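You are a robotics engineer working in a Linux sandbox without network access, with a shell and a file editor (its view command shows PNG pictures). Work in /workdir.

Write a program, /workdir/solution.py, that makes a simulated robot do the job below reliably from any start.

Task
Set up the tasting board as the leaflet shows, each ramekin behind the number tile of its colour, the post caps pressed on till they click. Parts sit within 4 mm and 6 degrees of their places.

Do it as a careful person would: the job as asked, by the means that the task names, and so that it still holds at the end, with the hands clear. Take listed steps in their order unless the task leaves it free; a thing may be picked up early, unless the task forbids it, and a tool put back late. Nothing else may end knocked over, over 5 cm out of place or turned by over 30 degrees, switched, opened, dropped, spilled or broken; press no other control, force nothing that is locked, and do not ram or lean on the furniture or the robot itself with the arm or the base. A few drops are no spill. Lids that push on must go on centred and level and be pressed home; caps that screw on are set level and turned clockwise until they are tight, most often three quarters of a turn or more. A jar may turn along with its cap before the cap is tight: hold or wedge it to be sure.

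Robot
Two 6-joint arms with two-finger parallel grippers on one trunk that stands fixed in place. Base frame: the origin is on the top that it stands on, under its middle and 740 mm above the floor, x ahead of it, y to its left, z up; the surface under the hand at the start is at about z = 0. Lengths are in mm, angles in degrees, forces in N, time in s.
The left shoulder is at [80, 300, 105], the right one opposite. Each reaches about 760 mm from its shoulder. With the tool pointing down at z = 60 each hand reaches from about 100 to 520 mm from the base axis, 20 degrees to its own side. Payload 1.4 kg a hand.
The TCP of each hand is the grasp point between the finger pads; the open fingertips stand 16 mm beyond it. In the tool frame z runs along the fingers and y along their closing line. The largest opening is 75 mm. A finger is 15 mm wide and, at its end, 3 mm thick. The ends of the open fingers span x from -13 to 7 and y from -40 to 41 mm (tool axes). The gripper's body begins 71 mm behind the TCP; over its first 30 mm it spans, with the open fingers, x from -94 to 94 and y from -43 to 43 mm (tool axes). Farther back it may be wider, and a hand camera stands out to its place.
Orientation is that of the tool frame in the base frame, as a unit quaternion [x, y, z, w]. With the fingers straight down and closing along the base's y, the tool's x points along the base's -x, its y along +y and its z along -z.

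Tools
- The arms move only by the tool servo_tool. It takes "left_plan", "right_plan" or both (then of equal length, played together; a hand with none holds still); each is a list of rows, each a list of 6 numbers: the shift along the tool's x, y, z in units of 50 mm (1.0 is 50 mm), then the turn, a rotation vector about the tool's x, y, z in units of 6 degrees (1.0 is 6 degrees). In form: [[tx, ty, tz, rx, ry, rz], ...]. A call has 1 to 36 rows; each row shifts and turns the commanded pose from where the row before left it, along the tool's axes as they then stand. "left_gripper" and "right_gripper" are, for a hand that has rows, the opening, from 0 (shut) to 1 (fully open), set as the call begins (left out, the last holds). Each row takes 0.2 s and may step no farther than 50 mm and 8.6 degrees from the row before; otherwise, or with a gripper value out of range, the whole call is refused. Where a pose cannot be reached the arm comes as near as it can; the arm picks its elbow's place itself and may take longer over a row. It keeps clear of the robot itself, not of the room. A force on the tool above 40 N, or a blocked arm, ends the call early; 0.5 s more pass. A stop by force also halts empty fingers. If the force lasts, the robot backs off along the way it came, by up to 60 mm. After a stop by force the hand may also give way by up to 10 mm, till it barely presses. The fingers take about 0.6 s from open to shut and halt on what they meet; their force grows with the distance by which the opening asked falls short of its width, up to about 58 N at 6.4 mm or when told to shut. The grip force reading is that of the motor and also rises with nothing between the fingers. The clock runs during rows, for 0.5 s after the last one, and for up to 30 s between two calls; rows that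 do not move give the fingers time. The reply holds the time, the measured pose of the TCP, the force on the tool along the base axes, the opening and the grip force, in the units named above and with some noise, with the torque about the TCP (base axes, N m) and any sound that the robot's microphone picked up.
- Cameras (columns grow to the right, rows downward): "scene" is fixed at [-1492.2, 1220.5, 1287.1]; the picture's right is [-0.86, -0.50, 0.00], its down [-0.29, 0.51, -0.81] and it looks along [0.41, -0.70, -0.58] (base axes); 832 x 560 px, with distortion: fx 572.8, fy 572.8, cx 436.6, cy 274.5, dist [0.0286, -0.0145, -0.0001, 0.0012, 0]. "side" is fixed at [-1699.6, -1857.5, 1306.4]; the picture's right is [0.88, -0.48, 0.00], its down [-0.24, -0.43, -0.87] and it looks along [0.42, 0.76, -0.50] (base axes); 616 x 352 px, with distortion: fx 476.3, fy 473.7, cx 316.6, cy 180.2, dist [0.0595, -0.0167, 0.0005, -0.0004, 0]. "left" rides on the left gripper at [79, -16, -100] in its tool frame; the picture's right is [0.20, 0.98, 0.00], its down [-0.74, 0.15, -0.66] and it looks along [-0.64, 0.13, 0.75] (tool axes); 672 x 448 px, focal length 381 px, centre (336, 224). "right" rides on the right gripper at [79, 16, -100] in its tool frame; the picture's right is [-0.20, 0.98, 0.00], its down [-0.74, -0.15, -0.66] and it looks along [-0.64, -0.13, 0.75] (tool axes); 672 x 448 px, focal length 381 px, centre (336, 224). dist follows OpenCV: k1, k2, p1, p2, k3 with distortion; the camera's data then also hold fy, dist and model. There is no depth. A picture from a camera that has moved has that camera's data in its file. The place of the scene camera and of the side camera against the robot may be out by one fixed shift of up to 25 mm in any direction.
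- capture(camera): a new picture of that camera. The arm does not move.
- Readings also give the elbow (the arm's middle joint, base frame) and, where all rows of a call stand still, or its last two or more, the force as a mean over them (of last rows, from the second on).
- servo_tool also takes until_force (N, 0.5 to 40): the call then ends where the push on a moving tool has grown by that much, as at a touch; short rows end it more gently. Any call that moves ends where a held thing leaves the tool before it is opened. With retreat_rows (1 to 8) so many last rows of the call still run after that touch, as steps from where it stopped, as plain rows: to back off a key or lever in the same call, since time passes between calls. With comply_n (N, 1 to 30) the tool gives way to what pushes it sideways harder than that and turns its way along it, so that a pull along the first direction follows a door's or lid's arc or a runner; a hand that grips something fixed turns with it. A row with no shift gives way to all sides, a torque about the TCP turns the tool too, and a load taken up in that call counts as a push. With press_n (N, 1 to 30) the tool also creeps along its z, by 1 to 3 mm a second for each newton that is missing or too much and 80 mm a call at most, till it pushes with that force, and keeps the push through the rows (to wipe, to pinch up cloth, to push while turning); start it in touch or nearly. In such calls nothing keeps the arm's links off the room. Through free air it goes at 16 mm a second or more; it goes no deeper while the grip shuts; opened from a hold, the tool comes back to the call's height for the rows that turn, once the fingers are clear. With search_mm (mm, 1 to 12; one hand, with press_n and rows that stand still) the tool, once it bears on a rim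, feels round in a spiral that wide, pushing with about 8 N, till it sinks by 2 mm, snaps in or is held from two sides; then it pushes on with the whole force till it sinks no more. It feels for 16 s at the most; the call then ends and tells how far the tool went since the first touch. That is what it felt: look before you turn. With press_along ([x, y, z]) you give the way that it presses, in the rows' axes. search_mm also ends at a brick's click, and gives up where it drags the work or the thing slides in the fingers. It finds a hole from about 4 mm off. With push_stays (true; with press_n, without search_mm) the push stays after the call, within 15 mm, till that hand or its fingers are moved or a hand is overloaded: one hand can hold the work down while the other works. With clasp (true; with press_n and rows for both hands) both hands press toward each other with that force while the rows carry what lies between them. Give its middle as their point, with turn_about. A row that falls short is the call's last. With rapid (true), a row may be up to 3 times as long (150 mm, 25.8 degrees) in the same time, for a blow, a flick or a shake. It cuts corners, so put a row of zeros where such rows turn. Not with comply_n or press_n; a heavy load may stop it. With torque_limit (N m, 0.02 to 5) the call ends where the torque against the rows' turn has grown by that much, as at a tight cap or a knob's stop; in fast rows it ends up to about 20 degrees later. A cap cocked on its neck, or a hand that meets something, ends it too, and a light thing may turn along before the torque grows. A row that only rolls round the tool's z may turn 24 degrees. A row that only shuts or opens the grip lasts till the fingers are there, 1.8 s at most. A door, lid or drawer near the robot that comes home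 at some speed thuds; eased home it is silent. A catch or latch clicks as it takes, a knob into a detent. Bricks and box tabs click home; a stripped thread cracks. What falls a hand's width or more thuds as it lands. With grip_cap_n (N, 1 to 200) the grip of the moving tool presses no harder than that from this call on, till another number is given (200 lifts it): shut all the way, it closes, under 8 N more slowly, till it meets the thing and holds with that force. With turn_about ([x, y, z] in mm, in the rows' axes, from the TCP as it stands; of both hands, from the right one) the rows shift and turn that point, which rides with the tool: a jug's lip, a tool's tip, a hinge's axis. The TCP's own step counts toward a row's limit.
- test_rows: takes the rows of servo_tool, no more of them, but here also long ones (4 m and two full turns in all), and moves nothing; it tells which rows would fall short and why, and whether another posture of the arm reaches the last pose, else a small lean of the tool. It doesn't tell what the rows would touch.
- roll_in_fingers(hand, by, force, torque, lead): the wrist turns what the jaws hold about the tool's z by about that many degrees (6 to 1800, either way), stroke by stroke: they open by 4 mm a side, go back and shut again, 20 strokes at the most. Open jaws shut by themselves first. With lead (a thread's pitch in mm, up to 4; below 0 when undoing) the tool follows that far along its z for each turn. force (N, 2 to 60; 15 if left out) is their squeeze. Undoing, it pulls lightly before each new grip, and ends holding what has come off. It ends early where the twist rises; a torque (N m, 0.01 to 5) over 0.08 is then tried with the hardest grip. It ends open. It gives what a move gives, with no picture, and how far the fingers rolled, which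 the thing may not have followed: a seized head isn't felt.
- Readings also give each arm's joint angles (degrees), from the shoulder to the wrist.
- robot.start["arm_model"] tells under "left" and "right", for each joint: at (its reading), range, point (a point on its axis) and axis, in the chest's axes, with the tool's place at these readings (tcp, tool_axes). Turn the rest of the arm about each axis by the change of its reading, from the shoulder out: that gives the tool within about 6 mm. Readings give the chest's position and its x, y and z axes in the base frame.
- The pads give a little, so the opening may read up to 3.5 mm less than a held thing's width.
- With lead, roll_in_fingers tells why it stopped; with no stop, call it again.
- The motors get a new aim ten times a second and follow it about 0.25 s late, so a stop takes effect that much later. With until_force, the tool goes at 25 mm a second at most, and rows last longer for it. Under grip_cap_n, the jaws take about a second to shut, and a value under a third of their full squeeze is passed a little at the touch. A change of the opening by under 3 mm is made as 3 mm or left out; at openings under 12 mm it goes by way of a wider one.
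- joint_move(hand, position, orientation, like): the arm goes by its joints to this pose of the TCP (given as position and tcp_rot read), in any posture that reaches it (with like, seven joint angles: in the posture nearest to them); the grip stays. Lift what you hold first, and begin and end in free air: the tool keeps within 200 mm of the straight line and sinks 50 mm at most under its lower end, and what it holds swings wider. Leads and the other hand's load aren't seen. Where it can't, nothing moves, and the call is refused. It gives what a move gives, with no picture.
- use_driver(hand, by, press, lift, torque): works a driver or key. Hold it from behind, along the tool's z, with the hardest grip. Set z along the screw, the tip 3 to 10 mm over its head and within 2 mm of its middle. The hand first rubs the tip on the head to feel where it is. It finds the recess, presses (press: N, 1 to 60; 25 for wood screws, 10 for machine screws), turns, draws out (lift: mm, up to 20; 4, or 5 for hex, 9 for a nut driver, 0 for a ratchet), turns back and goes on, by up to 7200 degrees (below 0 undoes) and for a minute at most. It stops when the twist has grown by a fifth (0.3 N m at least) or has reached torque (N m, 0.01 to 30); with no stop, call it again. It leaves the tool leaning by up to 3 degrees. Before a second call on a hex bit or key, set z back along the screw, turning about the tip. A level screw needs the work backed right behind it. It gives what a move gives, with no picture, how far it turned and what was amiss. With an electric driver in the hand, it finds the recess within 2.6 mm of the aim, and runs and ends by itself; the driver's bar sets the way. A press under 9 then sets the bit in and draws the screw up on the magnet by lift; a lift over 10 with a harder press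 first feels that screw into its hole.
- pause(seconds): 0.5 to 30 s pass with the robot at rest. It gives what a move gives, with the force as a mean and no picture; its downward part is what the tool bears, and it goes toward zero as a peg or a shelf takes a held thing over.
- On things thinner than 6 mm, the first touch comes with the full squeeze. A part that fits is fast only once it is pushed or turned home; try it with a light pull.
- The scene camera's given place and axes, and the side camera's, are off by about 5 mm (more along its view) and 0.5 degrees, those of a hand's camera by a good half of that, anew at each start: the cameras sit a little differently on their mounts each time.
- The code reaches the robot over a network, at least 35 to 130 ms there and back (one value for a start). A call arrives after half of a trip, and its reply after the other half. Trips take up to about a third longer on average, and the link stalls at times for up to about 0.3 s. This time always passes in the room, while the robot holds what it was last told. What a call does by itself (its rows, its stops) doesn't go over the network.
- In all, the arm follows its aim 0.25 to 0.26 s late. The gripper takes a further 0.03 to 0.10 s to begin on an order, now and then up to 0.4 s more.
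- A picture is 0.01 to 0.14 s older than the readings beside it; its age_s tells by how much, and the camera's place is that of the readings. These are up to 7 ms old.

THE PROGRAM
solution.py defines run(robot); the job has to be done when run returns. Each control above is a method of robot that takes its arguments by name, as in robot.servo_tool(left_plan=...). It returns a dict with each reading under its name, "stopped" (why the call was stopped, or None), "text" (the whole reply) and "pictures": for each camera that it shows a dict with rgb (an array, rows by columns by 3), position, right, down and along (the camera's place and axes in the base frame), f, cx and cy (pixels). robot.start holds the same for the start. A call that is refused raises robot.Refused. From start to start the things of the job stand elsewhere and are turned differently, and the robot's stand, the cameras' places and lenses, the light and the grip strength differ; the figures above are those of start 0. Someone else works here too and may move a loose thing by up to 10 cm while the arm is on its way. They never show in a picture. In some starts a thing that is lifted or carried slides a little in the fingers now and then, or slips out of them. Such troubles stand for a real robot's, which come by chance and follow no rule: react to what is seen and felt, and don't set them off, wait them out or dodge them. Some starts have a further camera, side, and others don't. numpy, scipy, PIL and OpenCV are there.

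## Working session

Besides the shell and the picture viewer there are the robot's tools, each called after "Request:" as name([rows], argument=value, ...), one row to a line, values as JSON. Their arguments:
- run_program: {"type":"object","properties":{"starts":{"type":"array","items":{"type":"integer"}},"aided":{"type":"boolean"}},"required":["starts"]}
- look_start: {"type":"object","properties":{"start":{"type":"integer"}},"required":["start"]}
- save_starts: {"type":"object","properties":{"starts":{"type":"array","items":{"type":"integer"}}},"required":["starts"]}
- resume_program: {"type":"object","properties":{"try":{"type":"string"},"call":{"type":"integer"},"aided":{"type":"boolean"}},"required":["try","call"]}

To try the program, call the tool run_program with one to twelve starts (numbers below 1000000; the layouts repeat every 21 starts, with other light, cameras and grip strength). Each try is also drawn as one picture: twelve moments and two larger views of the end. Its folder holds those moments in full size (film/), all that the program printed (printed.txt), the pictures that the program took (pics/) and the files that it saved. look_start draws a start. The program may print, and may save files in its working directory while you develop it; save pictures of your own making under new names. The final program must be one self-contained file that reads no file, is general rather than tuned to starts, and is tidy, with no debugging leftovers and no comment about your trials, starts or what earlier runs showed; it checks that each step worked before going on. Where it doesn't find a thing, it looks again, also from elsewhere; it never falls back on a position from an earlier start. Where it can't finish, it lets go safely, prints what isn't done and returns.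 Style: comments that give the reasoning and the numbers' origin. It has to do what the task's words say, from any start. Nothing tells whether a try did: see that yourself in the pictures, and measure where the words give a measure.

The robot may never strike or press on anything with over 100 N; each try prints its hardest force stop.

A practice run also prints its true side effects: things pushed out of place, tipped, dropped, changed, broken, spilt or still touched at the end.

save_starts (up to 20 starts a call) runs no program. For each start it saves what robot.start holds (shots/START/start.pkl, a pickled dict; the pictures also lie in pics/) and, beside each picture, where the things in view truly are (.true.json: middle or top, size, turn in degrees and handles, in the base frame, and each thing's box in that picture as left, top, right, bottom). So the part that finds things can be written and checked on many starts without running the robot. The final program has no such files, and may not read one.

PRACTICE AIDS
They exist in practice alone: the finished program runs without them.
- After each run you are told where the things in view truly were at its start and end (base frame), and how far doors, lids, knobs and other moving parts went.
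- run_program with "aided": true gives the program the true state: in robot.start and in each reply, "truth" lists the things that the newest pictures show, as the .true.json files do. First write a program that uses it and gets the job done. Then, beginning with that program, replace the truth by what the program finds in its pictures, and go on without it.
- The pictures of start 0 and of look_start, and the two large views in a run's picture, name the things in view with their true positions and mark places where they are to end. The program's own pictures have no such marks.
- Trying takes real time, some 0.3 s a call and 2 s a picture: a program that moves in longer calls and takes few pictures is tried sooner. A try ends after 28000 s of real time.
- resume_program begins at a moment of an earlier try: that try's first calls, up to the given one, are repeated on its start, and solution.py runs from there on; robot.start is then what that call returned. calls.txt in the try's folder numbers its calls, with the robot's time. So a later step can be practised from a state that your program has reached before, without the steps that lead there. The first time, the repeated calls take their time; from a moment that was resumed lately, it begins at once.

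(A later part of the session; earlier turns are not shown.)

```bash
cd /workdir && sed -n 1,380p src/h_job.py
```

```text
from g_scout import *
from collections import Counter
from contextlib import contextmanager
from heapq import heappop, heappush


# ---------------------------------------------------------------- the job

class Place:
    """Where a part can stand: at the pose T on a parent. On its way down it has to enter a hole,
    or go onto a peg, at each of the heights in gates."""

    def __init__(self, kind, parent, T, gates=(), colour=None):
        self.kind, self.parent, self.T, self.gates, self.colour = kind, parent, T, gates, colour
        self.rise = max(gates, default=0) + 12


# The points of each part that have to hit their mark, by how many mm they may miss it, and by how
# many degrees the part may lean.
AIMS = {"ramekin": ([[0, 0, 0]], 0.6, 1.5), "post": ([[-7, -7, 0], [7, 7, 0]], 0.3, 1.5),
        "rail": ([[-POST_X, 0, 0], [POST_X, 0, 0]], 0.55, 0.5), "cap": ([[0, 0, 0]], 0.45, 1.5),
        "spoon": ([[0, 0, 0]], 0.4, 0.7), "tile": ([[-20, 0, 0], [20, 0, 0]], 0.35, 1.5)}
# How deep the parts sit in their stands.
SUNK = {"post": 14, "spoon": 27, "tile": 9}
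# The slants in degrees at which a fallen part is looked for; it may lean on something.
SLANTS = {"ramekin": range(0, 181, 15), "post": [0, *range(30, 151, 12)], "rail": range(0, 31, 3),
          "cap": range(0, 181, 30), "spoon": range(6, 161, 7), "tile": range(0, 91, 15)}
COMPASS = turn(2, np.arange(0, 360, 10) * DEG)


def around(thing, reach):
    """The corners of a square about a thing on the table."""
    return apply(thing.T, thing.shape.centre)[:2] + [[-reach, -reach], [reach, reach]]


def tipped(T):
    return T[2, 2] < np.cos(12 * DEG)


def grounded(part, T):
    """The pose, turned like T, in which a part touches the table with its middle over the origin."""
    return shifted(T, -np.append(apply(T, part.shape.centre)[:2], apply(T, part.shape.corners)[:, 2].min()))


def rests(part):
    """The ways in which a part may come to rest: on the table, a stand, the board, the ramekins or the rail."""
    R = turn(int(part.kind == "rail"), np.radians(SLANTS[part.kind]))
    R = np.vstack([R, {"tile": R @ turn(1, np.pi / 2), "rail": R[:3] @ turn(0, np.pi / 2)}.get(part.kind, R[:0])])  # on a side edge
    return [raised(grounded(part, T), z) for T in pose(R=R) for z in (0, 12, BOARD_TOP, 50, 86)]


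class Job(Scout):
    def __init__(self, robot):
        super().__init__(robot)
        self.steps, self.first, self.tried, self.troubles = {}, {}, Counter(), []
        # Of the carry that is under way: where from, where to, and the place that the part is in.
        self.origin = self.target = self.inside = None

    def places(self):
        """The leaflet's steps, in its order."""
        board = self.board
        return {"ramekin": [Place("ramekin", board, flat(x, RECESS_Y, 16), (8,), k) for k, x in enumerate(COLUMNS)],
                "post": [Place("post", board, flat(x, RAIL_Y, 10), (14,)) for x in (-POST_X, POST_X)],
                "rail": [Place("rail", board, flat(0, RAIL_Y, 74), (22,))],
                "cap": [Place("cap", board, flat(x, RAIL_Y, 86), (10,)) for x in (-POST_X, POST_X)],
                "spoon": [Place("spoon", board, flat(x, RAIL_Y, 16), (70, 8)) for x in COLUMNS],
                "tile": [Place("tile", board, flat(x, SLOT_Y, 14), (10,), k) for k, x in enumerate(COLUMNS)]}

    def goal(self, part, place, like=None):
        """The place's pose, turned as far as the part's symmetry allows towards the pose like."""
        T, turns = self.pose(place), TURNS[part.kind]
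        R = T[:3, :3].T @ (self.world.where(part) if like is None else like)[:3, :3]
        spin = np.arctan2(R[1, 0] - R[0, 1], R[0, 0] + R[1, 1])
        return T @ flat(0, 0, 0, np.round(spin * turns / (2 * np.pi)) * 2 * np.pi / turns if turns else spin)

    def error(self, part, place):
        """The part's shift and turn from its place, in the place's axes."""
        return offset(self.goal(part, place), self.world.where(part))

    def sits(self, part, place, spin=5.5):
        """Whether the part is in that place, and turned from it by no more than so many degrees."""
        error = self.error(part, place)
        return not part.lost and max(np.linalg.norm(error[:3]) / 3.5, np.hypot(*error[3:5]) / (5 * DEG), abs(error[5]) / (spin * DEG)) < 1

    def height(self, part, place):
        """How far the part still stands above its place, at its higher end."""
        keys = AIMS[part.kind][0]
        return (apply(self.world.where(part), keys) - apply(self.goal(part, place), keys))[:, 2].max()

    def pose(self, place):
        return self.world.where(place.parent) @ place.T

    def home(self, part):
        """The place that a part is in now."""
        if part.seat:
            return part.seat
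        if part.parent and part.parent.kind.endswith("stand"):
            return Place(part.kind, part.parent, part.T, (SUNK[part.kind],))
        over = [p for p in self.steps[part.kind]
                if np.linalg.norm(adjoint(pose([0, 0, -p.gates[0]])) @ self.error(part, p) * [1, 1, 0, 20, 20, 0]) < 10]
        return Place(part.kind, part.parent, part.T, over[0].gates if over else ())

    def vacant(self, place, part):
        return all(t is part or t.lost or np.linalg.norm((self.world.where(t) - self.pose(place))[:2, 3]) > 20
                   for t in self.world.all(place.kind))

    def berths(self, part, spins=(0,)):
        """The places in the stand that such parts come in."""
        return [Place(part.kind, stand, seat @ flat(0, 0, 0, a * DEG), (SUNK[part.kind],))
                for stand in self.world.all(part.kind + " stand") for seat in SEATS[part.kind] for a in spins]

    def spots(self, part, ways, count):
        """Free places on the table, away from the arms' feet, for a part that is turned in one of those ways."""
        world, ways = self.world, [grounded(part, pose(R=R)) for R in ways]
        T = np.array([pose([x, y, 0]) @ world.rng.choice(ways) for x in range(190, 500, 20) for y in range(-400, 410, 20)
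                      if all(np.linalg.norm([x, y, 0] - hand.chain.base) > 220 for hand in self.hands)])
        wide, near = Space(world, self.hands[0], [part], other=False).solids, Solids(world.placed([part]))
        T = T[(wide.gaps(part.shape, raised(T, 30), 40) > 5) & (near.gaps(part.shape, T, 40) > 18)]
        return [Place(part.kind, None, U) for U in world.rng.permutation(T)[:count]]

    def stops(self, part):
        """Places to stand a part on its way, to take it anew with another grip or hand. Spoons and
        tiles can't stand by themselves, but a spoon goes into its stand turned anyhow."""
        berths = self.berths(part, range(0, 360, 45) if part.kind == "spoon" else [0])
        return berths + self.spots(part, [turn(2, heading(self.board.T))], 30 * (part.kind not in ("spoon", "tile")))

    def plan(self, kind):
        """The next carry towards having all parts of a kind in their places: hand, part, grip and
        where to; or None if they are all there."""
        parts = self.world.all(kind)
        for part in parts:
            if kind in LYING and tipped(self.world.where(part)):
                return self.stand_up(part)
        return self.search(parts, GRIPS[kind], self.steps[kind], lambda: self.stops(parts[0]))

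    def stand_up(self, part):
        """The next carry towards having a fallen part upright; it may first have to be laid down
        another way round. The tool can't lean much more than 40 degrees near the table, so it helps
        that squat parts right themselves from a lean, and that a tile falls flat from one."""
        T, round_ = self.world.where(part), not TURNS[part.kind]
        goals, flat_down = self.steps[part.kind] + self.stops(part), laid(part, T)[:3, :3]
        beds = [R @ turn(1, a * DEG * round_) @ flat_down for R in COMPASS for a in (0, 18 * (T[2, 2] < -0.5))]
        if round_:
            goals += self.spots(part, COMPASS @ turn(1, 27 * DEG), 20)
        if part.kind == "rail":  # from its narrow side it topples at 27 degrees; the fingertips need 6 mm under it
            goals += [Place("rail", None, flat(*U[:2, 3], 6 * bool(roll), heading(U)) @ grounded(part, pose(R=turn(0, roll * DEG))))
                      for U in [T, self.first[part]] + [place.T for place in goals[1:7]] for roll in (-126, -54, 0, 54, 126)]
        if part.kind == "tile" and abs(T[2, 1]) < 0.7:
            beds += list(COMPASS @ Rotation.from_rotvec(0.7 * np.cross(T[:3, :3] @ flat_down[2], [0, 0, 1])).as_matrix() @ T[:3, :3])
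        return self.search([part], GRIPS[part.kind] + rescues(part, T), [place for place in goals if self.vacant(place, part)],
                           lambda: self.spots(part, beds, 25))

    def search(self, parts, grips, goals, more):
        """The first of the easiest series of carries (by A*) that gets the parts to the goals.
        more() gives places where they may stop on the way."""
        world, kind = self.world, parts[0].kind
        known, stops, start = {}, [], tuple(self.home(part) for part in parts)
        # A grip that has been tried on a part before counts against itself, and a little against its hand.
        worn = np.array([[[self.tried[part, hand, grip.name] for grip in grips] for hand in self.hands] for part in parts])
        worn = 0.5 * worn + 0.3 * worn.sum(2, keepdims=True) ** 2

        def apart(one, other):
            return np.linalg.norm((self.pose(one) - self.pose(other))[:3, 3])

        def ways(place, others):
            near = frozenset(p for p in others if apart(p, place) < 170)
            if (place, near) not in known:
                extra = [(None, SHAPES[kind], self.pose(p)) for p in near]
                spaces = [Space(world, hand, parts, other=False, fence=False, extra=extra) for hand in self.hands]
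                brush = place in start and not place.parent
                costs, tools = zip(*[stances(space, parts[0], self.pose(place), place.rise, grips, brush) for space in spaces])
                known[place, near] = np.array(costs), np.array(tools)
            return known[place, near]

        def carries(i, state, places):
            others = state[:i] + state[i + 1:]
            take, tools = ways(state[i], others)
            for place in places if np.isfinite(take.min()) else ():
                if place is not state[i] and all(apart(p, place) > 40 for p in others):
                    cost = take + ways(place, others)[0] + worn[i]
                    h, k = np.unravel_index(cost.argmin(), cost.shape)
                    grip = copy(grips[k])
                    grip.tool = inv(self.goal(parts[i], state[i])) @ tools[h, k]
                    # Any carry has its risk, and every gate adds to it, as does a carry that must follow.
                    risk = 2.5 + len(place.gates) * (apart(state[i], place) > 4) + 5 * (place in goals and place not in self.steps[kind])
                    risk += tipped(place.T)
                    if np.isfinite(cost[h, k]):
                        yield cost[h, k] + risk, (self.hands[h], parts[i], grip, place)

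        own = [[place for place in goals if place.colour in (None, part.colour)] for part in parts]
        for greed in (7, 20):  # the cost expected for each part that is left; the second finds long series sooner
            heap, count, done = [(0, 0, 0, start, None)], 0, set()
            while heap and len(done) < 200:
                _, _, spent, state, first = heappop(heap)
                wrong = [place not in places for place, places in zip(state, own)]
                key = frozenset(zip((part.colour for part in parts), state))
                if not any(wrong):
                    return first
                if key in done:
                    continue
                done.add(key)
                for i in range(len(parts)):
                    if wrong[i] or kind == "spoon":  # a spoon may have to move on to a hole farther off
                        options = list(carries(i, state, own[i]))
                        if wrong[i] and all(cost > 9 for cost, _ in options):
                            stops = stops or more()
                            options += carries(i, state, stops)
                        for cost, carry in options:
                            left, count = sum(wrong) - wrong[i] + (carry[3] not in goals), count + 1
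                            heappush(heap, (spent + cost + greed * left, count, spent + cost,
                                            state[:i] + (carry[3],) + state[i + 1:], first or carry))
        if kind == "rail" and not parts[0].parent:
            self.drag(parts[0], self.leeway(parts[0]))
        raise Trouble(f"no way is found to get every {kind} to its place")

    def steer(self, hand, wanted, mm, deg, tries=3):
        """Corrects the tool's pose until it is that near to wanted()."""
        for _ in range(tries):
            error = offset(wanted(), self.world.where(hand))
            if np.linalg.norm(error[:3]) < mm and np.linalg.norm(error[3:]) < deg * DEG:
                return
            self.slide(hand, wanted(), mm=12)

    def regain(self, thing):
        """Finds a thing again that isn't seen where it should be: first the stand or board that
        holds it, within a hand's width and a bit, and then the thing itself."""
        root, thing.gauged = thing.line()[-1], False
        if root.kind not in SLANTS:
            if self.inspect(root)[0] < 0.6:
                try:
                    self.find(root, self.views[-2:], around(root, 130), heading(root.T) + np.radians([-60, 60]))
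                finally:
                    root.lost, root.misses = False, 0
            if thing.kind == "spoon":
                self.gauge(thing)
            if root is thing or self.inspect(thing)[0] > 0.45:
                thing.misses = 0
                return
        elif self.inspect(thing, 1)[0] > 0.8:
            return
        self.seek(thing, self.views[-1:])

    def lodged(self, part, place):
        """Looks whether a lost part is in that place, perhaps only part of the way down."""
        world, before = self.world, self.world.save()
        T = inv(place.parent.T) @ self.goal(part, place)
        if part.kind == "spoon":
            T = T @ flat(0, 0, 0, self.error(part, place)[5])
        part.T, part.parent, part.lost = T, place.parent, False
        world.reset(part, doubt(1.5, 3, 3, 2))
        found, sought = world.choose(part, raised([T] * 3, np.linspace(0, place.gates[-1], 3)), doubt(2, 4, 10, 1.5), self.inspect(part)[1])
        if found < max(20, 0.68 * sought):
            world.restore(before)
            part.parent, part.lost = None, True
        return not part.lost

    def seek(self, part, views):
        """Finds a part that has fallen or been moved: in a hole near by, or else wherever it has
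        come to rest, first roughly and then from near by. Each search that fails widens the next."""
        world, anyhow = self.world, ([-np.pi, np.pi], rests(part))
        world.attach(part, None)
        part.lost, part.fallen, part.seat, part.misses, part.gauged = True, True, None, 0, False
        self.tried[part] += 1
        if not any(np.hypot(*self.error(part, place)[:2]) < 15 and self.vacant(place, part) and self.lodged(part, place)
                   for place in self.steps[part.kind] + self.berths(part)):
            last = part.T
            try:
                self.find(part, views, around(part, min(40 + 90 * self.tried[part], 330)), *anyhow)
                self.find(part, self.inspect(part, 2, 2)[1], around(part, 28), *anyhow, looks=2)
            except Trouble:
                part.T, part.lost = last, True
                raise
            if part.kind in TOPS:
                self.tell_ends(part)
            self.level(part)
        self.tried[part] = 0

    def level(self, part):
        """A part that seems to stand or lie nearly flat on the table or the board does so exactly."""
        T, (x, y, _) = part.T, apply(part.T, part.shape.centre)
        ways = [flat(x, y, 0, heading(T))]
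        if part.kind in LYING:
            ways.append(flat(x, y, LYING[part.kind][0], np.arctan2(T[1, 2], T[0, 2])) @ laid(part, T))
        for U in (raised(way, z) for way in ways for z in (0, BOARD_TOP)):
            if np.abs(apply(U, part.shape.corners) - apply(T, part.shape.corners))[:, 2].max() < 3.5:
                self.world.measure(None, part, U, np.linalg.inv(carried(doubt(50, 0.4, 90, 0.2), pose(R=U[:3, :3]))))

    def approach(self, hand, part, grip):
        """Brings the fingers to a part, and looks twice on the way whether it is still there."""
        world = self.world
        tool = lambda: world.where(part) @ grip.tool
        away = lambda: backed(tool(), apply(world.where(part), part.shape.corners)[:, 2].max())
        self.travel(hand, hand.ik(away()), 150, [hand.ik(tool())], grip.opening)
        part.misses = 0
        self.look(hand)
        if not part.misses:
            self.steer(hand, away, 4, 2)
            self.slide(hand, raised(tool(), 5), mm=16)
            self.look(hand)
        if part.misses:
            part.misses = 2
            self.slide(hand, away(), mm=16)
            raise Trouble(f"the {part.kind} isn't where it was")
        if grip.low:  # only fingertips that are right down on the table get hold of something so thin
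            self.steer(hand, lambda: raised(tool(), 4), 1.5, 1.2)
            self.slide(hand, raised(tool(), -3), mm=4, free=False)
            self.play(hand, "ease")
        else:
            self.steer(hand, tool, 1.2, 1.2)

    def leeway(self, rail):
        """The shift across the rail that gives it most room."""
        shifts = np.outer([0, -10, 10, -15, 15, -20, 20], turn(2, heading(rail.T))[:, 1])
        return shifts[Solids(self.world.placed([rail])).gaps(rail.shape, pose(shifts) @ rail.T, 20).argmax()]

    def drag(self, rail, shift):
        """Where a neighbour leaves a finger no room, the shut fingertips press on the rail and draw it away."""
        world, top = self.world, apply(rail.T, rail.shape.corners)[:, 2].max()
        face = flat(*apply(rail.T, rail.shape.centre)[:2], top, heading(rail.T))
        grips = [Grip(0, 8, bearing, pitch) for bearing in range(0, 180, 15) for pitch in (0, 12, 24, 36)]
        costs, tools = zip(*[stances(Space(world, hand, [rail], other=False, fence=False), rail, face, 0, grips) for hand in self.hands])
        h, k = np.unravel_index(np.argmin(costs), np.shape(costs))
        if shift.any() and np.isfinite(costs[h][k]):
            hand, grips[k].tool, grips[k].low = self.hands[h], inv(rail.T) @ tools[h][k], True
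            self.approach(hand, rail, grips[k])
            rail.lost, way = True, np.linspace(0, shift + 10 * unit(shift), 4)  # the soft arm trails by some 10 mm
            self.move(hand, hand.ik(pose(way) @ raised(world.where(hand), -5)), mm=3, free=False)
            self.let_go(hand, rail, 3)

    def take(self, hand, part, grip):
        world = self.world
        self.tried[part, hand, grip.name] += 1
        self.origin, self.clicked = self.home(part), False
        self.approach(hand, part, grip)
        self.play(hand, "grip", 0, grip.force)
        part.gauged, grip.reading = False, hand.width
        if not -5 < hand.width - grip.width < 3:
            part.misses = 2
            self.let_go(hand, part, grip.opening)
            raise Trouble(f"the fingers missed the {part.kind}")
        # The pads draw the part to their middle and square it up; a spoon's bowl may stay askew.
        world.attach(part, hand)
        askew = (5 if part.kind == "spoon" else 0.5) * DEG
        world.loosen(part, carried(np.diag(np.square([0.3, 2, 0.3, 0.04, 0.01, 0.04])), part.T))
        to_tool = adjoint(inv(grip.tool))
        world.measure(hand, part, inv(grip.tool), to_tool.T @ np.diag([0, 0.3 ** -2, 0, askew ** -2, 0, askew ** -2]) @ to_tool)
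        part.seat, part.grip, self.inside = None, grip, self.origin

    def draw_out(self, hand, part):
        """Lifts the held part straight out of the place that it is in, if any."""
        place, self.inside = self.inside, None
        if place:
            self.slide(hand, raised(self.world.where(hand), max(3, place.rise - self.height(part, place))), mm=8, free=False)
            self.play(hand, "ease")
        if place and place.parent:
            self.world.loosen(place.parent, 0.1 * self.slack(place.parent))

    def let_go(self, hand, part, opening):
        """Opens the fingers without a push left in the arm, and backs them off the part."""
        self.play(hand, "ease")
        self.play(hand, "grip", opening)
        top = apply(self.world.where(part), part.shape.corners)[:, 2].max()
        self.slide(hand, backed(self.world.where(hand), top), mm=16)

    def blur(self, part, place):
        """The covariance, in the base's axes, of the least sure of the points that are to hit
        their mark, and that point in the part's frame."""
        H, R = self.world.between(place.parent, part)[1], self.world.where(part)[:3, :3]
        moves = [(R @ adjoint(pose(np.negative(key)))[:3] @ H, key) for key in AIMS[part.kind][0]]
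        return max(((M @ self.world.P @ M.T, key) for M, key in moves), key=lambda item: item[0].trace())

    def watch(self, hand, part, place, gate):
        """Has the other hand look at the part's foot and its mark from where that tells most."""
        spread, key = self.blur(part, place)
        foot = part.shape.surface[part.shape.surface[:, 2] > 1]
        foot = foot[np.argsort(np.linalg.norm(foot - key, axis=1))[:24]]
        goal = self.goal(part, place)
        mark = apply(raised(goal, gate), key)
        points = np.vstack([apply(self.world.where(part), foot), apply(raised(goal, gate + 0.5), foot[::2] * [1, 1, 0])])
```

```bash
cd /workdir && sed -n 381,760p src/h_job.py
```

```text
        def worth(camera, visible):
            ray = mark - camera[:3, 3]
            across = (np.eye(3) - np.outer(unit(ray), unit(ray))) / (0.0007 ** 2 * ray @ ray)  # a quarter pixel
            left = np.linalg.inv(np.linalg.inv(spread + 0.04 * np.eye(3)) + across)
            return visible(points).mean() ** 2 / np.sqrt(left.diagonal() @ [1, 1, 0.3])

        return self.peer(mark, worth, 150, 330, [self.world.other(hand)], postures=self.last_postures(hand, part, goal))

    @staticmethod
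    def last_postures(hand, part, goal):
        """The arm's postures with the part at that goal, and after backing off it."""
        tool = goal @ inv(part.T)
        return hand.ik(np.array([tool, backed(tool, apply(goal, part.shape.corners)[:, 2].max())]))

    def sway(self, part, place, gate):
        """How far the pegs or the rail's hole that make a gate stand off their nominal place, for
        each of the part's key points: the posts lean a little in their sockets."""
        world, goal, out = self.world, self.goal(part, place), []
        guides = [t for t in world.all("rail" if part.kind == "spoon" else "post") if t.seat and place.T[2, 3] + gate > 80]
        for mark in apply(raised(goal, gate), AIMS[part.kind][0]):
            guide = min(guides, key=lambda t: np.linalg.norm(world.where(t)[:3, 3] - mark), default=None)
            out.append(apply(world.where(guide) @ inv(self.goal(guide, guide.seat)), mark) - mark if guide else 0 * mark)
        return (np.array(out) @ goal[:3, :3]).clip(-2.5, 2.5) * [1, 1, 0]

    def landing(self, hand, part, place, height, joints, bias=0):
        """The posture, changed in those joints alone, that puts the part at that height over its
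        place; by how much its key points then miss their marks, and how many degrees it is askew."""
        q, keys = hand.true(), np.array(AIMS[part.kind][0], float)
        goal = raised(self.goal(part, place), height)
        marks = apply(goal, keys + bias)
        for _ in range(4):
            T = hand.fk(q) @ part.T
            points, askew = apply(T, keys), rotvec(goal[:3, :3] @ T[:3, :3].T) * [1, 1, 0.3]
            J = np.array([hand.chain.jacobian(q, p) for p in points])
            A, b = [J[:, 2].mean(0)], [(marks - points)[:, 2].mean()]
            if len(joints) > 1:  # a degree of tilt counts as much as a tenth of a millimetre
                A += [*J[:, :2].reshape(-1, 6), *(hand.chain.screws(q)[3:] * [[6], [6], [1.8]])]
                b += [*(marks - points)[:, :2].ravel(), *(6 * askew)]
            q[joints] += np.linalg.lstsq(np.array(A)[:, joints], b, rcond=None)[0]
        return q, np.abs(marks - points)[:, :2].max(), np.linalg.norm(askew) / DEG

    def hover(self, hand, part, place, gate):
        """Raises the shoulder till the part is clear of the gate. It moves in jerks of up to a degree."""
        for _ in range(3):
            if self.height(part, place) < gate + 2.5 + (part.kind == "rail"):
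                self.move(hand, [self.landing(hand, part, place, gate + 1, [1])[0] - [0, 0.8 * DEG, 0, 0, 0, 0]], mm=5)

    def aim(self, hand, part, place, gate, bias, fine):
        """Aims the hovering part with the wrist, whose joints move most smoothly, and with the whole
        arm only if it would end askew. Every move lands about 0.7 mm off by chance, so it is
        repeated till the readings show a lucky one."""
        lean = AIMS[part.kind][2]
        for ease in np.linspace(1, 2, 9):
            self.hover(hand, part, place, gate)
            _, miss, askew = self.landing(hand, part, place, gate, [1], bias)
            if miss < fine * ease and askew < (lean + 0.2) * ease:
                return
            q, _, askew = self.landing(hand, part, place, gate, [1, 3, 4, 5], bias)
            q[1] = hand.true()[1]
            if askew > lean * ease or self.height(part, place) > gate + 16:
                q = self.landing(hand, part, place, gate + 1, list(range(6)), bias)[0] - [0, 0.8 * DEG, 0, 0, 0, 0]
                self.slide(hand, hand.fk(q), mm=12)
            else:
                self.move(hand, [q])

    def peck(self, hand, part, place, gate):
        """Lowers the part through a gate with the shoulder alone, as each further joint would add
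        its own jerk. The arm is so soft that a miss only rests the part on the rim, with about
        4 N, which bends it by 1 to 3 mm more than the readings show. Tells if it went in."""
        depth = 12 if part.kind == "rail" else 8
        self.move(hand, [self.landing(hand, part, place, gate - depth, [1])[0]], mm=2.5, free=False)
        if 1.8 < gate - self.height(part, place) < 5.5:
            self.move(hand, [self.landing(hand, part, place, gate - depth - 3, [1])[0]], mm=2.5, free=False)
        if part.kind == "rail" and gate - self.height(part, place) > 4.5:  # one end may hang, turning it in the fingers
            self.jolted(hand, part, place)
            self.look(hand)
        return self.clicked or gate - self.height(part, place) > 4.5

    def thread(self, hand, part, place, gate):
        """Gets the held part through a gate. After misses the aim is scattered, as widely as the
        pictures leave open and in a widening spiral, and every few tries it is taken anew."""
        world, (keys, fine, _) = self.world, AIMS[part.kind]
        for attempt in range(18):
            if abs(hand.width - part.grip.reading) > 3:
                raise Trouble(f"the {part.kind} has turned in the fingers")
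            if attempt % 3 == 0:
                self.aim(hand, part, place, gate, 0, 2)
                self.jolted(hand, part, place)
                self.sight(hand, part)
                if part.kind == "tile":  # held by its edges it swings easily, which its own camera hardly sees
                    world.loosen(part, 0.15 * self.slack(part))
                if part.kind != "ramekin" or attempt:
                    self.watch(hand, part, place, gate)
                if place.parent.misses > 1:
                    raise Trouble(f"the {place.parent.kind} isn't where it was")
            H = world.between(place.parent, part)[1]
            x = world.rng.multivariate_normal(np.zeros(6), H @ world.P @ H.T, check_valid="ignore") * (attempt > 1)
            bias = turn(2, 2.4 * attempt)[0] * 0.09 * attempt + (x[:3] + np.cross(x[3:], keys)) * [1, 1, 0]
            bias += self.sway(part, place, gate)
            bias -= unit(keys) * (bias * unit(keys)).sum(1).mean()  # the part can't stretch
            self.aim(hand, part, place, gate, bias, fine)
            if self.peck(hand, part, place, gate):
                return
        raise Trouble(f"the {part.kind} doesn't go in")

    def jolted(self, hand, part, place):
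        """After a touch, the arm may have bent unseen, and the part and its place may have shifted."""
        self.world.P[hand.slots[18:], hand.slots[18:]] += (0.1 * DEG) ** 2
        self.world.loosen(part, 0.03 * self.slack(part))
        if place.parent:
            self.world.loosen(place.parent, 0.003 * self.slack(place.parent))

    def sight(self, hand, part):
        """Looks at the held part. If it isn't seen, it may have swung about the pads, or slid along them."""
        world, match = self.world, self.look(hand).get(part)
        if match and not match.good:
            before, pads = world.save(), pose([0, 0, 8])
            swings = raised([pads] * 2, [0, 10])[:, None] @ pose(R=turn(1, np.arange(-60, 61, 10) * DEG)) @ inv(pads)
            found, sought = world.choose(part, swings.reshape(-1, 4, 4) @ part.T, doubt(2, 3, 2, 3), self.views[-1:])
            if found > max(25, 0.68 * sought, 1.8 * match.found):
                raise Trouble(f"the {part.kind} has turned in the fingers")
            world.restore(before)

    def stance(self, hand, part, place):
        """How awkward it is to put the part there as it is held, and its pose there."""
        part.grip.tool = inv(part.T)
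        costs, tools = stances(Space(self.world, hand, other=False, fence=False), part, self.pose(place), place.rise, [part.grip])
        return costs[0], tools[0] @ part.T

    def bring(self, hand, part, place):
        """Carries the held part to a place and through its gates."""
        world = self.world
        self.draw_out(hand, part)
        cost, like = self.stance(hand, part, place)
        if np.isinf(cost):
            raise Trouble(f"the {part.kind} can't be put there as it is held")
        self.travel(hand, hand.ik(raised(like, place.rise) @ inv(part.T)), 0, self.last_postures(hand, part, like))
        world.loosen(part, 0.1 * self.slack(part))
        self.sight(hand, part)
        if place.parent and place.parent.misses:
            place.parent.misses = 2
            raise Trouble(f"the {place.parent.kind} isn't where it was")
        self.inside = place
        for gate in place.gates:
            self.thread(hand, part, place, gate)

    def put(self, hand, part, place):
        world = self.world
        self.tried[part, place] += 1
        if not (part.kind == "spoon" and self.sits(part, place, 25)):  # such a spoon is turned where it stands
            self.bring(hand, part, place)
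        if self.height(part, place) > 3 or part.kind != "cap":
            self.slide(hand, raised(self.goal(part, place), -1) @ inv(part.T), mm=4, free=False)
        self.play(hand, "push", apply(world.where(part), part.shape.centre), 4)
        if place in self.steps["cap"]:
            self.press(hand, part, place)
        elif self.height(part, place) > 1.5:
            self.play(hand, "push", apply(world.where(part), part.shape.centre), 9)
        self.play(hand, "ease", 0.5)
        self.jolted(hand, part, place)
        self.look(hand)
        if place.gates and self.height(part, place) > 3:
            if not self.clicked:
                raise Trouble(f"the {part.kind} doesn't go all the way down")
            self.play(hand, "push", world.where(part)[:3, 3], 9)  # the rail and the post have come up with the cap
            self.play(hand, "ease", 1)
        if place in self.steps["cap"] and not self.clicked:
            print("A cap is down and has been pressed hard, but no click was heard.")
        self.leave(hand, part, place)

    def leave(self, hand, part, place):
        """Lets go of a part that has got to a place, and sees whether it stays there."""
        self.world.attach(part, place.parent)
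        self.inside, part.misses, part.gauged = None, 0, False
        if place in self.steps[part.kind]:
            part.T, part.seat = inv(self.board.T) @ self.goal(part, place), place
        else:
            self.world.loosen(part, self.slack(part))
        self.let_go(hand, part, part.grip.opening)
        part.lost = tipped(place.T)
        self.look(hand)
        part.misses *= 2  # if it isn't seen now, it is looked for at once

    def press(self, hand, part, place):
        """Leans ever harder on a cap till it clicks. If it doesn't, the fingertips may have come
        down on the rail, so they take it anew higher up."""
        for attempt in range(2):
            if attempt and not self.clicked:
                self.play(hand, "ease")
                self.world.attach(part, self.board)
                self.play(hand, "grip", part.grip.opening)
                self.slide(hand, raised(self.world.where(hand), 4))
                self.play(hand, "grip", 0, part.grip.force)
                self.world.attach(part, hand)
            for newtons in (9, 14, 19, 24, 28, 32):
                if not self.clicked and self.height(part, place) < 5:
                    self.play(hand, "push", self.world.where(part)[:3, 3], newtons)

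    def locked(self, thing):
        """Once a cap has clicked, it holds the rail and the posts, and none of them may be lifted."""
        return thing.seat and thing.kind in ("post", "rail", "cap") and any(cap.seat for cap in self.world.all("cap"))

    def unload(self, hand, part):
        """Gets a part out of the hand after a mishap: to where it was going if that is worth
        another try, else back to where it came from, else to any safe place."""
        self.draw_out(hand, part)
        self.refresh()
        self.world.loosen(part, self.slack(part))
        self.sight(hand, part)
        self.gauge(part) if part.kind == "spoon" else self.inspect(part)
        for place in [self.target, self.origin] + self.stops(part):
            if self.tried[part, place] < 3 and self.vacant(place, part) and np.isfinite(self.stance(hand, part, place)[0]):
                return self.put(hand, part, place)
        self.set_down(hand, part)

    def set_down(self, hand, part):
        """The last resort: takes a part, however it is held, over a free spot of the table and lowers it."""
        world, space = self.world, Space(self.world, hand, other=False)
        self.draw_out(hand, part)
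        tool = raised(world.where(hand), 25 - apply(world.where(part), part.shape.corners)[:, 2].min())
        spots = world.rng.uniform([180, -330, 0], [420, 330, 0], (300, 3)) - hand.chain.base
        swing = np.arctan2(spots[:, 1], spots[:, 0]) - hand.true()[0]
        Q = hand.ik(pose(hand.chain.base + spots + [0, 0, tool[2, 3]], turn(2, swing) @ tool[:3, :3]))
        Q = Q[hand.room(Q) > 8]
        self.travel(hand, Q[space.clearance(Q, reach=40).argmax()])
        self.lower(hand, part)

    def lower(self, hand, part):
        """Lowers a part onto whatever is under it and lets it go; how it ends up is yet to be seen."""
        world = self.world
        Q = hand.ik(raised([world.where(hand)] * 100, -2.0 * np.arange(100)))
        Q = Q[np.logical_and.accumulate(hand.room(Q) > 2)]
        free = np.logical_and.accumulate(Space(world, hand, fence=False).clearance(Q) > -3).sum()
        try:
            self.slide(hand, raised(world.where(hand), -2.0 * free), mm=6, free=False)
        finally:
            world.attach(part, None)
            part.lost, self.inside = True, None
            self.let_go(hand, part, hand.width + 14)

    def refresh(self):
        """Finds whatever has fallen, or has been missed in two looks running."""
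        for thing in self.world.things:
            if thing.lost:
                self.seek(thing, [])
            elif thing.misses > 1 and thing.seat in (None, self.target) and not (thing.line()[-1].parent or self.locked(thing)):
                self.regain(thing)

    def recover(self):
        """Brings the job back to where the hands are empty and all things are accounted for."""
        for hand in self.hands:
            part = self.world.load(hand)
            if part and part.kind == "cap" and self.clicked:
                self.leave(hand, part, self.target)
                continue
            if part:  # a stop halts the fingers, so only shutting them anew tells if they still hold it
                self.play(hand, "grip", 0, part.grip.force)
                part.grip.reading = hand.width
            if part and hand.width < 2:
                self.world.attach(part, None)
                part.lost, self.inside = True, None
                self.slide(hand, raised(self.world.where(hand), 15))
            elif part and part.kind != "spoon" and abs(hand.width - part.grip.width) > 5:  # caught anyhow as it fell
                self.lower(hand, part)
            elif part:
                self.unload(hand, part)
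        self.refresh()

    def check_spoons(self):
        """Nothing keeps a spoon from turning in its hole, so each is measured before it is taken and
        after it is let go. Over 3 degrees off it is put right; with each try a little more will do."""
        def askew(spoon):
            return spoon.seat and not self.sits(spoon, spoon.seat, min(5, 3 + self.tried[spoon, "turn"] / 2))

        for spoon in self.world.all("spoon"):
            if not spoon.gauged or askew(spoon):
                self.gauge(spoon)
            if askew(spoon):
                spoon.seat = None
                self.tried[spoon, "turn"] += 1

    def check_colours(self, kind):
        """Two parts that have both been moved may have been taken for each other, and one that has
        fallen may be upside down. So the finished row is looked over."""
        parts, views = self.world.all(kind), []
        points = np.vstack([apply(self.world.where(part), TOPS[kind]) for part in parts])
        self.show(points, points.mean(0), views)
        self.tell_colours(parts, views)
        for part in parts:
            if part.fallen:
                self.tell_ends(part)
                part.fallen = not part.seat

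    @contextmanager
    def guarded(self):
        """Notes a mishap and goes on. A pose beyond the arm's length gives a ValueError."""
        try:
            yield
        except (Trouble, ValueError) as trouble:
            self.troubles.append(str(trouble))

    def step(self, kind):
        """Carries parts till all of the kind are in place, and tells if they are."""
        patience = len(self.troubles) + 15
        for _ in range(50):
            with self.guarded():
                self.recover()
                if kind == "spoon":
                    self.check_spoons()
                if kind in TOPS and all(part.seat for part in self.world.all(kind)):
                    self.check_colours(kind)
                carry = self.plan(kind)
                if carry is None:
                    return True
                hand, part, grip, self.target = carry
                self.tried[part, self.target] = 0
                self.take(hand, part, grip)
                self.put(hand, part, self.target)
            if len(self.troubles) >= patience:
                break
        return False

    def review(self):
        """Looks once more at every part on the board, and tells if all are as they should be."""
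        parts = [thing for thing in self.world.things if thing.seat]
        for part in parts:
            part.misses, part.gauged = 1, False
        self.check_spoons()
        for part in parts:
            if part.misses and self.inspect(part, 3)[0] < 0.35 and not self.locked(part):
                self.seek(part, self.views[-3:])
            if part.seat and not self.sits(part, part.seat):
                self.inspect(part)
                part.seat = part.seat if self.sits(part, part.seat) or self.locked(part) else None
        return all(part.seat for part in parts)

    def work(self):
        self.survey()
        self.steps, self.first = self.places(), {thing: thing.T for thing in self.world.things}
        for _ in range(5):
            with self.guarded():
                if not all(self.step(kind) for kind in self.steps) or self.review():
                    break

    def finish(self):
        """Leaves the hands empty and clear of everything, and tells what isn't done."""
        why = self.troubles[-1:]
        for hand in sorted(self.hands, key=lambda hand: not self.world.load(hand)):
            for rid in (self.set_down, self.set_down, self.lower, self.lower):
                with self.guarded():
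                    if self.world.load(hand):
                        rid(hand, self.world.load(hand))
                    self.make_room(hand)
                    break
        done = Counter(t.kind for t in self.world.things if t.seat and self.sits(t, t.seat))
        left = {kind: len(places) - done[kind] for kind, places in self.steps.items()}
        if left and not any(left.values()):
            print("The tasting board is set up.")
        else:
            print("Not in place: " + (", ".join(f"{kind} x {n}" for kind, n in left.items() if n) or "every part"), *why, sep="; ")


def run(robot):
    job = Job(robot)
    with job.guarded():
        job.work()
    job.finish()
```

```bash
cd /workdir && python3 dev/summ.py 031 | fold -w 220
```

```text
start110 t=908 real=1628  32:Rpos12>+ 57:Lpos54>+ seek:rail seek:rail seek:rail seek:rail !171[no way is found to get every rail to its place] seek:rail !188[no way is found to get every rail to its place] seek:rail !206
[no way is found to get every rail to its place] seek:rail !227[no way is found to get every rail to its place] seek:rail !247[no way is found to get every rail to its place] seek:rail !263[no way is found to get every r
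ail to its place] seek:rail !275[rail can't be found] seek:rail 281:Rrai18>+ finish
start111 t=1418 real=2993  30:Lram11>+ 58:Lram17>+ 81:Lram30>+ 106:Lram36>+ 136:Rpos12>+ 165:Lpos36>.+ 192:Rrai36> !206[pped in row 7 (right hand): held thing left tool] seek:rail 214:Rrai30>.+ 245:Lcap29>+(snap) 271:Rca
p39>+(snap) 310:Rspo34>++ 348:Rspo50>++ 385:Lspo60>++ 431:Rspo30>++ 470:Rspo59>...++ 539:Ltil9>+ 568:Ltil9>...+ 613:Ltil14>.+ 645:Rtil4>+ review:True finish
start112 t=1208 real=2520  30:Lram12>+ 52:Lram11>+ 77:Lram12>+ 103:Lram24>+ 128:Rpos12>+ 154:Rpos42>.+ 184:Rrai17>+ 212:Lcap9>+(snap) 241:Rcap24>+(snap) 280:Rspo29>++ 318:Rspo34>++ 352:Rspo44>++ 396:Rspo59>++ 433:Ltil5>+
 463:Rtil5>+ 488:Ltil5>...+ 542:Rtil5>+ review:True finish
start114 t=1353 real=2946  30:Lram12>+ 55:Lram12>+ 80:Lram18>+ !100[ramekin doesn't go all way down] unload>+ 121:Lram30>.+ 153:Rpos29>+ 184:Rpos11> 201:Lpos48>+ 236:Lrai30>+ 268:Lcap14>+(snap) 295:Rcap29>+(snap) 329:Rsp
o45>+.+ 380:Rspo54>++ 423:Rspo14> 439:Rspo60>++ 488:Lspo69>++ 527:Rtil10>+ 555:Ltil4>+ 585:Rtil15>+ 611:Rtil20>.+ review:True finish
start115 t=1300 real=2820  30:Lram11>+ 54:Lram18>+ 78:Lram29>+ 104:Lram42>+ 128:Rpos11>+ 156:Rpos53>.......+ 227:Rrai36>+ 252:Lcap24>+(snap) 280:Rcap34>+(snap) 318:Rspo35>++ 354:Rspo45>+...+ 408:Rspo55>+...+ 463:Rspo59>+
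+ 497:Ltil4>+ 527:Rtil4>+ 555:Rtil10>+ 584:Rtil14>+ review:True finish
start116 t=1465 real=3035  30:Lram12>.+ 57:Lram11>+ 81:Lram18>.+ 107:Lram30>...+ 146:Rpos24>+ 174:Lpos54>+ 206:Lrai36>+ 236:Lcap14>+(snap) 263:Rcap29>+(snap) 301:Rspo44>++ 343:Rspo49>...++ 413:Rspo59>++ 453:Lspo44>.....+
+ 521:Rspo59>++ 558:Ltil5>+ 587:Rtil5>+ 614:Ltil10>+ 644:Ltil14>+ review:False 688:Rtil10>.+ review:True finish
start117 t=1375 real=2949  30:Lram12>+ 55:Lram11>+ 79:Lram17>+ 106:Lram29>+ 134:Rpos11>+ 160:Rpos11> 177:Lpos42>...+ 224:Rrai30>.+ 264:Lcap14>+(snap) 290:Rcap29>+(snap) 325:Rspo35>++ 362:Rspo39>++ 403:Rspo55>++ 444:Lspo4
5>++ 481:Rspo55>++ 526:Rtil5>+ 552:Ltil5>......+ 605:Rtil5>.+ 644:Rtil10>+ review:True finish
start118 t=1372 real=2780  30:Lram12>+ 54:Lram11>+ 77:Lram24>+ 101:Lram35 TEXT@102 !114[fingers missed ramekin] regain:ramekin seek:ramekin 122:Lram29>+ 156:Rpos24>+ 187:Lpos54>.+ 231:Lrai36 !236[rail isn't where it was]
 regain:rail seek:rail 242:Lrai29>+ 275:Lcap14>+(snap) 307:Rcap24 !317[fingers missed cap] regain:cap 319:Rcap19 !330[fingers missed cap] regain:cap 332:Rcap29>+(snap) 367:Rspo49>++ 409:Rspo14> 427:Rspo59>++ 464:Rspo44>+
+ 501:Rspo60>.++ 554:Rtil5>+ 588:Ltil4>+ 614:Rtil10>+ 643:Ltil9>+ review:True finish
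start119 t=1560 real=3331  32:Lram12>+ 54:Lram11>+ 76:Lram17>+ !100[ramekin doesn't go all way down] unload>+ 120:Lram29>...+ 163:Rpos30>+ 196:Lpos48>.....+ 262:Lrai30>+ 293:Rcap39>+(snap) 323:Lcap19>+(snap) 358:Rspo45>.
..++ 422:Rspo49> 439:Rspo49>...++ 495:Rspo59>++ 533:Lspo45>......++ 609:Rspo60>++ 647:Rtil5>+ 676:Ltil5>.+ 701:Ltil5>+ 733:Ltil10>+ review:True finish
start122 t=516 real=984  30:Rpos18>+ 60:Lpos36>..+ seek:rail seek:rail seek:rail seek:rail 176:Rrai41>+ finish
start125 t=489 real=918  30:Rpos18>+ 62:Rpos54>+ seek:rail seek:rail seek:rail seek:rail 173:Lrai36>+ finish
start130 t=663 real=1263  30:Lpos18>+ 59:Lpos29>+ seek:rail seek:rail seek:rail seek:rail 176:Rrai36>...+ finish
```

```bash
cd /workdir && ls runs | tail -14; cat dev/brief.sh; bash dev/brief.sh 031_start118 296 345 200
```

```text
030_start68
030_start71
031_start110
031_start111
031_start112
031_start114
031_start115
031_start116
031_start117
031_start118
031_start119
031_start122
031_start125
031_start130
#!/bin/bash
# brief.sh run from to : compact log
awk -v a=$2 -v b=$3 '$1>=a && $1<=b' /workdir/runs/$1/log.txt | grep -v "travel \|let_go\| ease " | sed -E 's/ dq\[[^]]*\]//; s/ err\[[^]]*\]//; s/(LOOK . [^ ]+ [^ ]+ [^ ]+) .* (E\[)/\1 \2/; s/ +/ /g; s/truth in board/T/' | cut -c1-${4:-150}
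296 l follow n1 F [ 4 -2 2] E[-0.27 0.95 16.33 | 0.02 -0.22 -0.00]
297 l follow n1 F [ 6 -2 2] E[0.73 -0.77 16.62 | -0.39 -0.48 0.00]
297 peck left cap at[-156. 52. 86.] 10
298 l follow n1 F [0 1 3] E[0.09 -0.37 5.52 | 0.49 1.02 -0.00]
299 l follow n1 F [-4 1 2] E[-0.24 -0.79 1.81 | 0.75 1.53 0.00]
299 peck -> True
300 l push 4 F [0 0 7] E[-0.76 -0.97 1.49 | 0.79 1.62 0.00]
300 press left cap at[-156. 52. 86.]
301 l push 9 F [ 4 -1 15] E[-0.75 -0.15 0.68 | 0.83 1.69 0.00]
302 TEXT None ['heard: snap']
302 l push 14 F [ 3 -1 20] E[-0.63 0.06 -0.74 | 0.82 1.66 0.00]
304 LOOK l rail:114/121 board:53/68 post:36/38 E[1.01 -0.64 0.75 | 0.74 1.20 0.00] sig[0.38 0.16 0.31]
305 l grip (35.6,) -> 35.7 F [2 0 2] E[-0.00 -0.00 -0.00 | 0.00 0.00 -0.00]
306 l follow n2 F [-4 1 -2] E[-0.00 -0.00 -0.00 | 0.00 0.00 -0.00]
307 LOOK l rail:111/121 board:52/59 cap:46/58 E[1.06 -0.70 0.01 | 0.02 0.03 0.00] sig[0.22 0.15 0.05]
307 ==== PLAN cap t=609 real=1220 wait=1104 pics=77
307 take right cap grip(w20 p24)
308 r follow n5 F [ 0 3 -1] 
309 LOOK r cap:76/79 tileS:39/39 tile2:11/11 
310 TEXT None ["right hand out of reach, approached as far as the arm can: row 3 (row 3: the arm would meet the robot's body; short by 9.0 mm and 0.0 degrees)"]
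310 r follow n2 F [-2 0 4] 
311 LOOK r cap:72/79 tileS:32/34 
312 TEXT None ["right hand out of reach, approached as far as the arm can: row 1 (row 1: the arm would meet the robot's body; short by 6.0 mm and 1.0 degrees)"]
312 r follow n2 F [-1 0 3] 
313 TEXT None ["right hand out of reach, approached as far as the arm can: row 1 (row 1: the arm would meet the robot's body; short by 6.0 mm and 1.0 degrees)"]
313 r follow n2 F [-1 0 4] 
314 TEXT None ["right hand out of reach, approached as far as the arm can: row 1 (row 1: the arm would meet the robot's body; short by 6.0 mm and 1.0 degrees)"]
314 r follow n2 F [-1 -1 3] 
315 r grip (0, 60) -> 0.0 F [-1 -1 4] 
316 r grip (35.6,) -> 36.0 F [ 0 -1 3] 
317 r follow n2 F [-1 -2 -1] 
317 TROUBLE the fingers missed the cap
317 MISHAP the fingers missed the cap
317 regain cap
317 inspect cap 1
318 r follow n5 F [1 1 0] 
319 LOOK r cap:71/80 tile0:51/68 tileS:57/58 tile1:38/40 tile2:21/23 
319 inspect -> 0.89
319 ==== PLAN cap t=631 real=1250 wait=1133 pics=80
319 take right cap grip(w20 p19)
319 make_room left
320 l follow n3 F [1 0 0] 
321 r follow n5 F [0 1 1] 
322 LOOK r cap:79/80 tileS:41/42 tile2:12/13 
323 TEXT None ["right hand out of reach, approached as far as the arm can: row 2 (row 2: the arm would meet the robot's body; short by 13.0 mm and 1.0 degrees)"]
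323 r follow n2 F [0 1 3] 
324 LOOK r cap:78/80 tileS:41/42 tile2:12/12 
325 TEXT None ["right hand out of reach, approached as far as the arm can: row 1 (row 1: the arm would meet the robot's body; short by 7.0 mm and 1.0 degrees)"]
325 r follow n2 F [0 1 3] 
326 TEXT None ["right hand out of reach, approached as far as the arm can: row 1 (row 1: the arm would meet the robot's body; short by 8.0 mm and 1.0 degrees)"]
326 r follow n2 F [2 2 4] 
327 TEXT None ["right hand out of reach, approached as far as the arm can: row 1 (row 1: the arm would meet the robot's body; short by 6.0 mm and 1.0 degrees)"]
327 r follow n2 F [0 2 2] 
328 r grip (0, 60) -> 0.0 F [1 1 3] 
329 r grip (35.6,) -> 36.0 F [0 2 3] 
330 r follow n2 F [1 2 1] 
330 TROUBLE the fingers missed the cap
330 MISHAP the fingers missed the cap
330 regain cap
330 inspect cap 1
331 r follow n1 F [0 2 0] 
332 LOOK r cap:78/80 tileS:47/47 tile2:18/18 
332 inspect -> 0.98
332 ==== PLAN cap t=651 real=1276 wait=1158 pics=83
332 take right cap grip(w20 p29)
333 r follow n3 F [-1 -2 -2] 
334 LOOK r cap:78/79 tileS:12/14 
335 r follow n1 F [0 1 0] 
336 r follow n2 F [ 0 0 -1] 
337 LOOK r cap:79/79 
338 r follow n1 F [0 0 0] 
339 r follow n1 F [ 1 1 -1] 
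340 r follow n1 F [ 0 0 -1] 
341 r grip (0, 60) -> 19.8 F [ 0 -1 -1] 
341 put right cap at[156. 52. 86.]
342 r follow n1 F [-1 1 -4] E[-415.27 256.45 -76.80 | -0.54 0.02 0.00]
344 r follow n5 F [5 1 2] E[2.57 1.45 23.00 | 0.13 0.30 -0.00]
345 LOOK r rail:108/111 post:30/32 board:19/20 E[4.85 1.72 22.56 | -0.70 0.05 0.00] sig[0.58 0.29 0.3 ]
```

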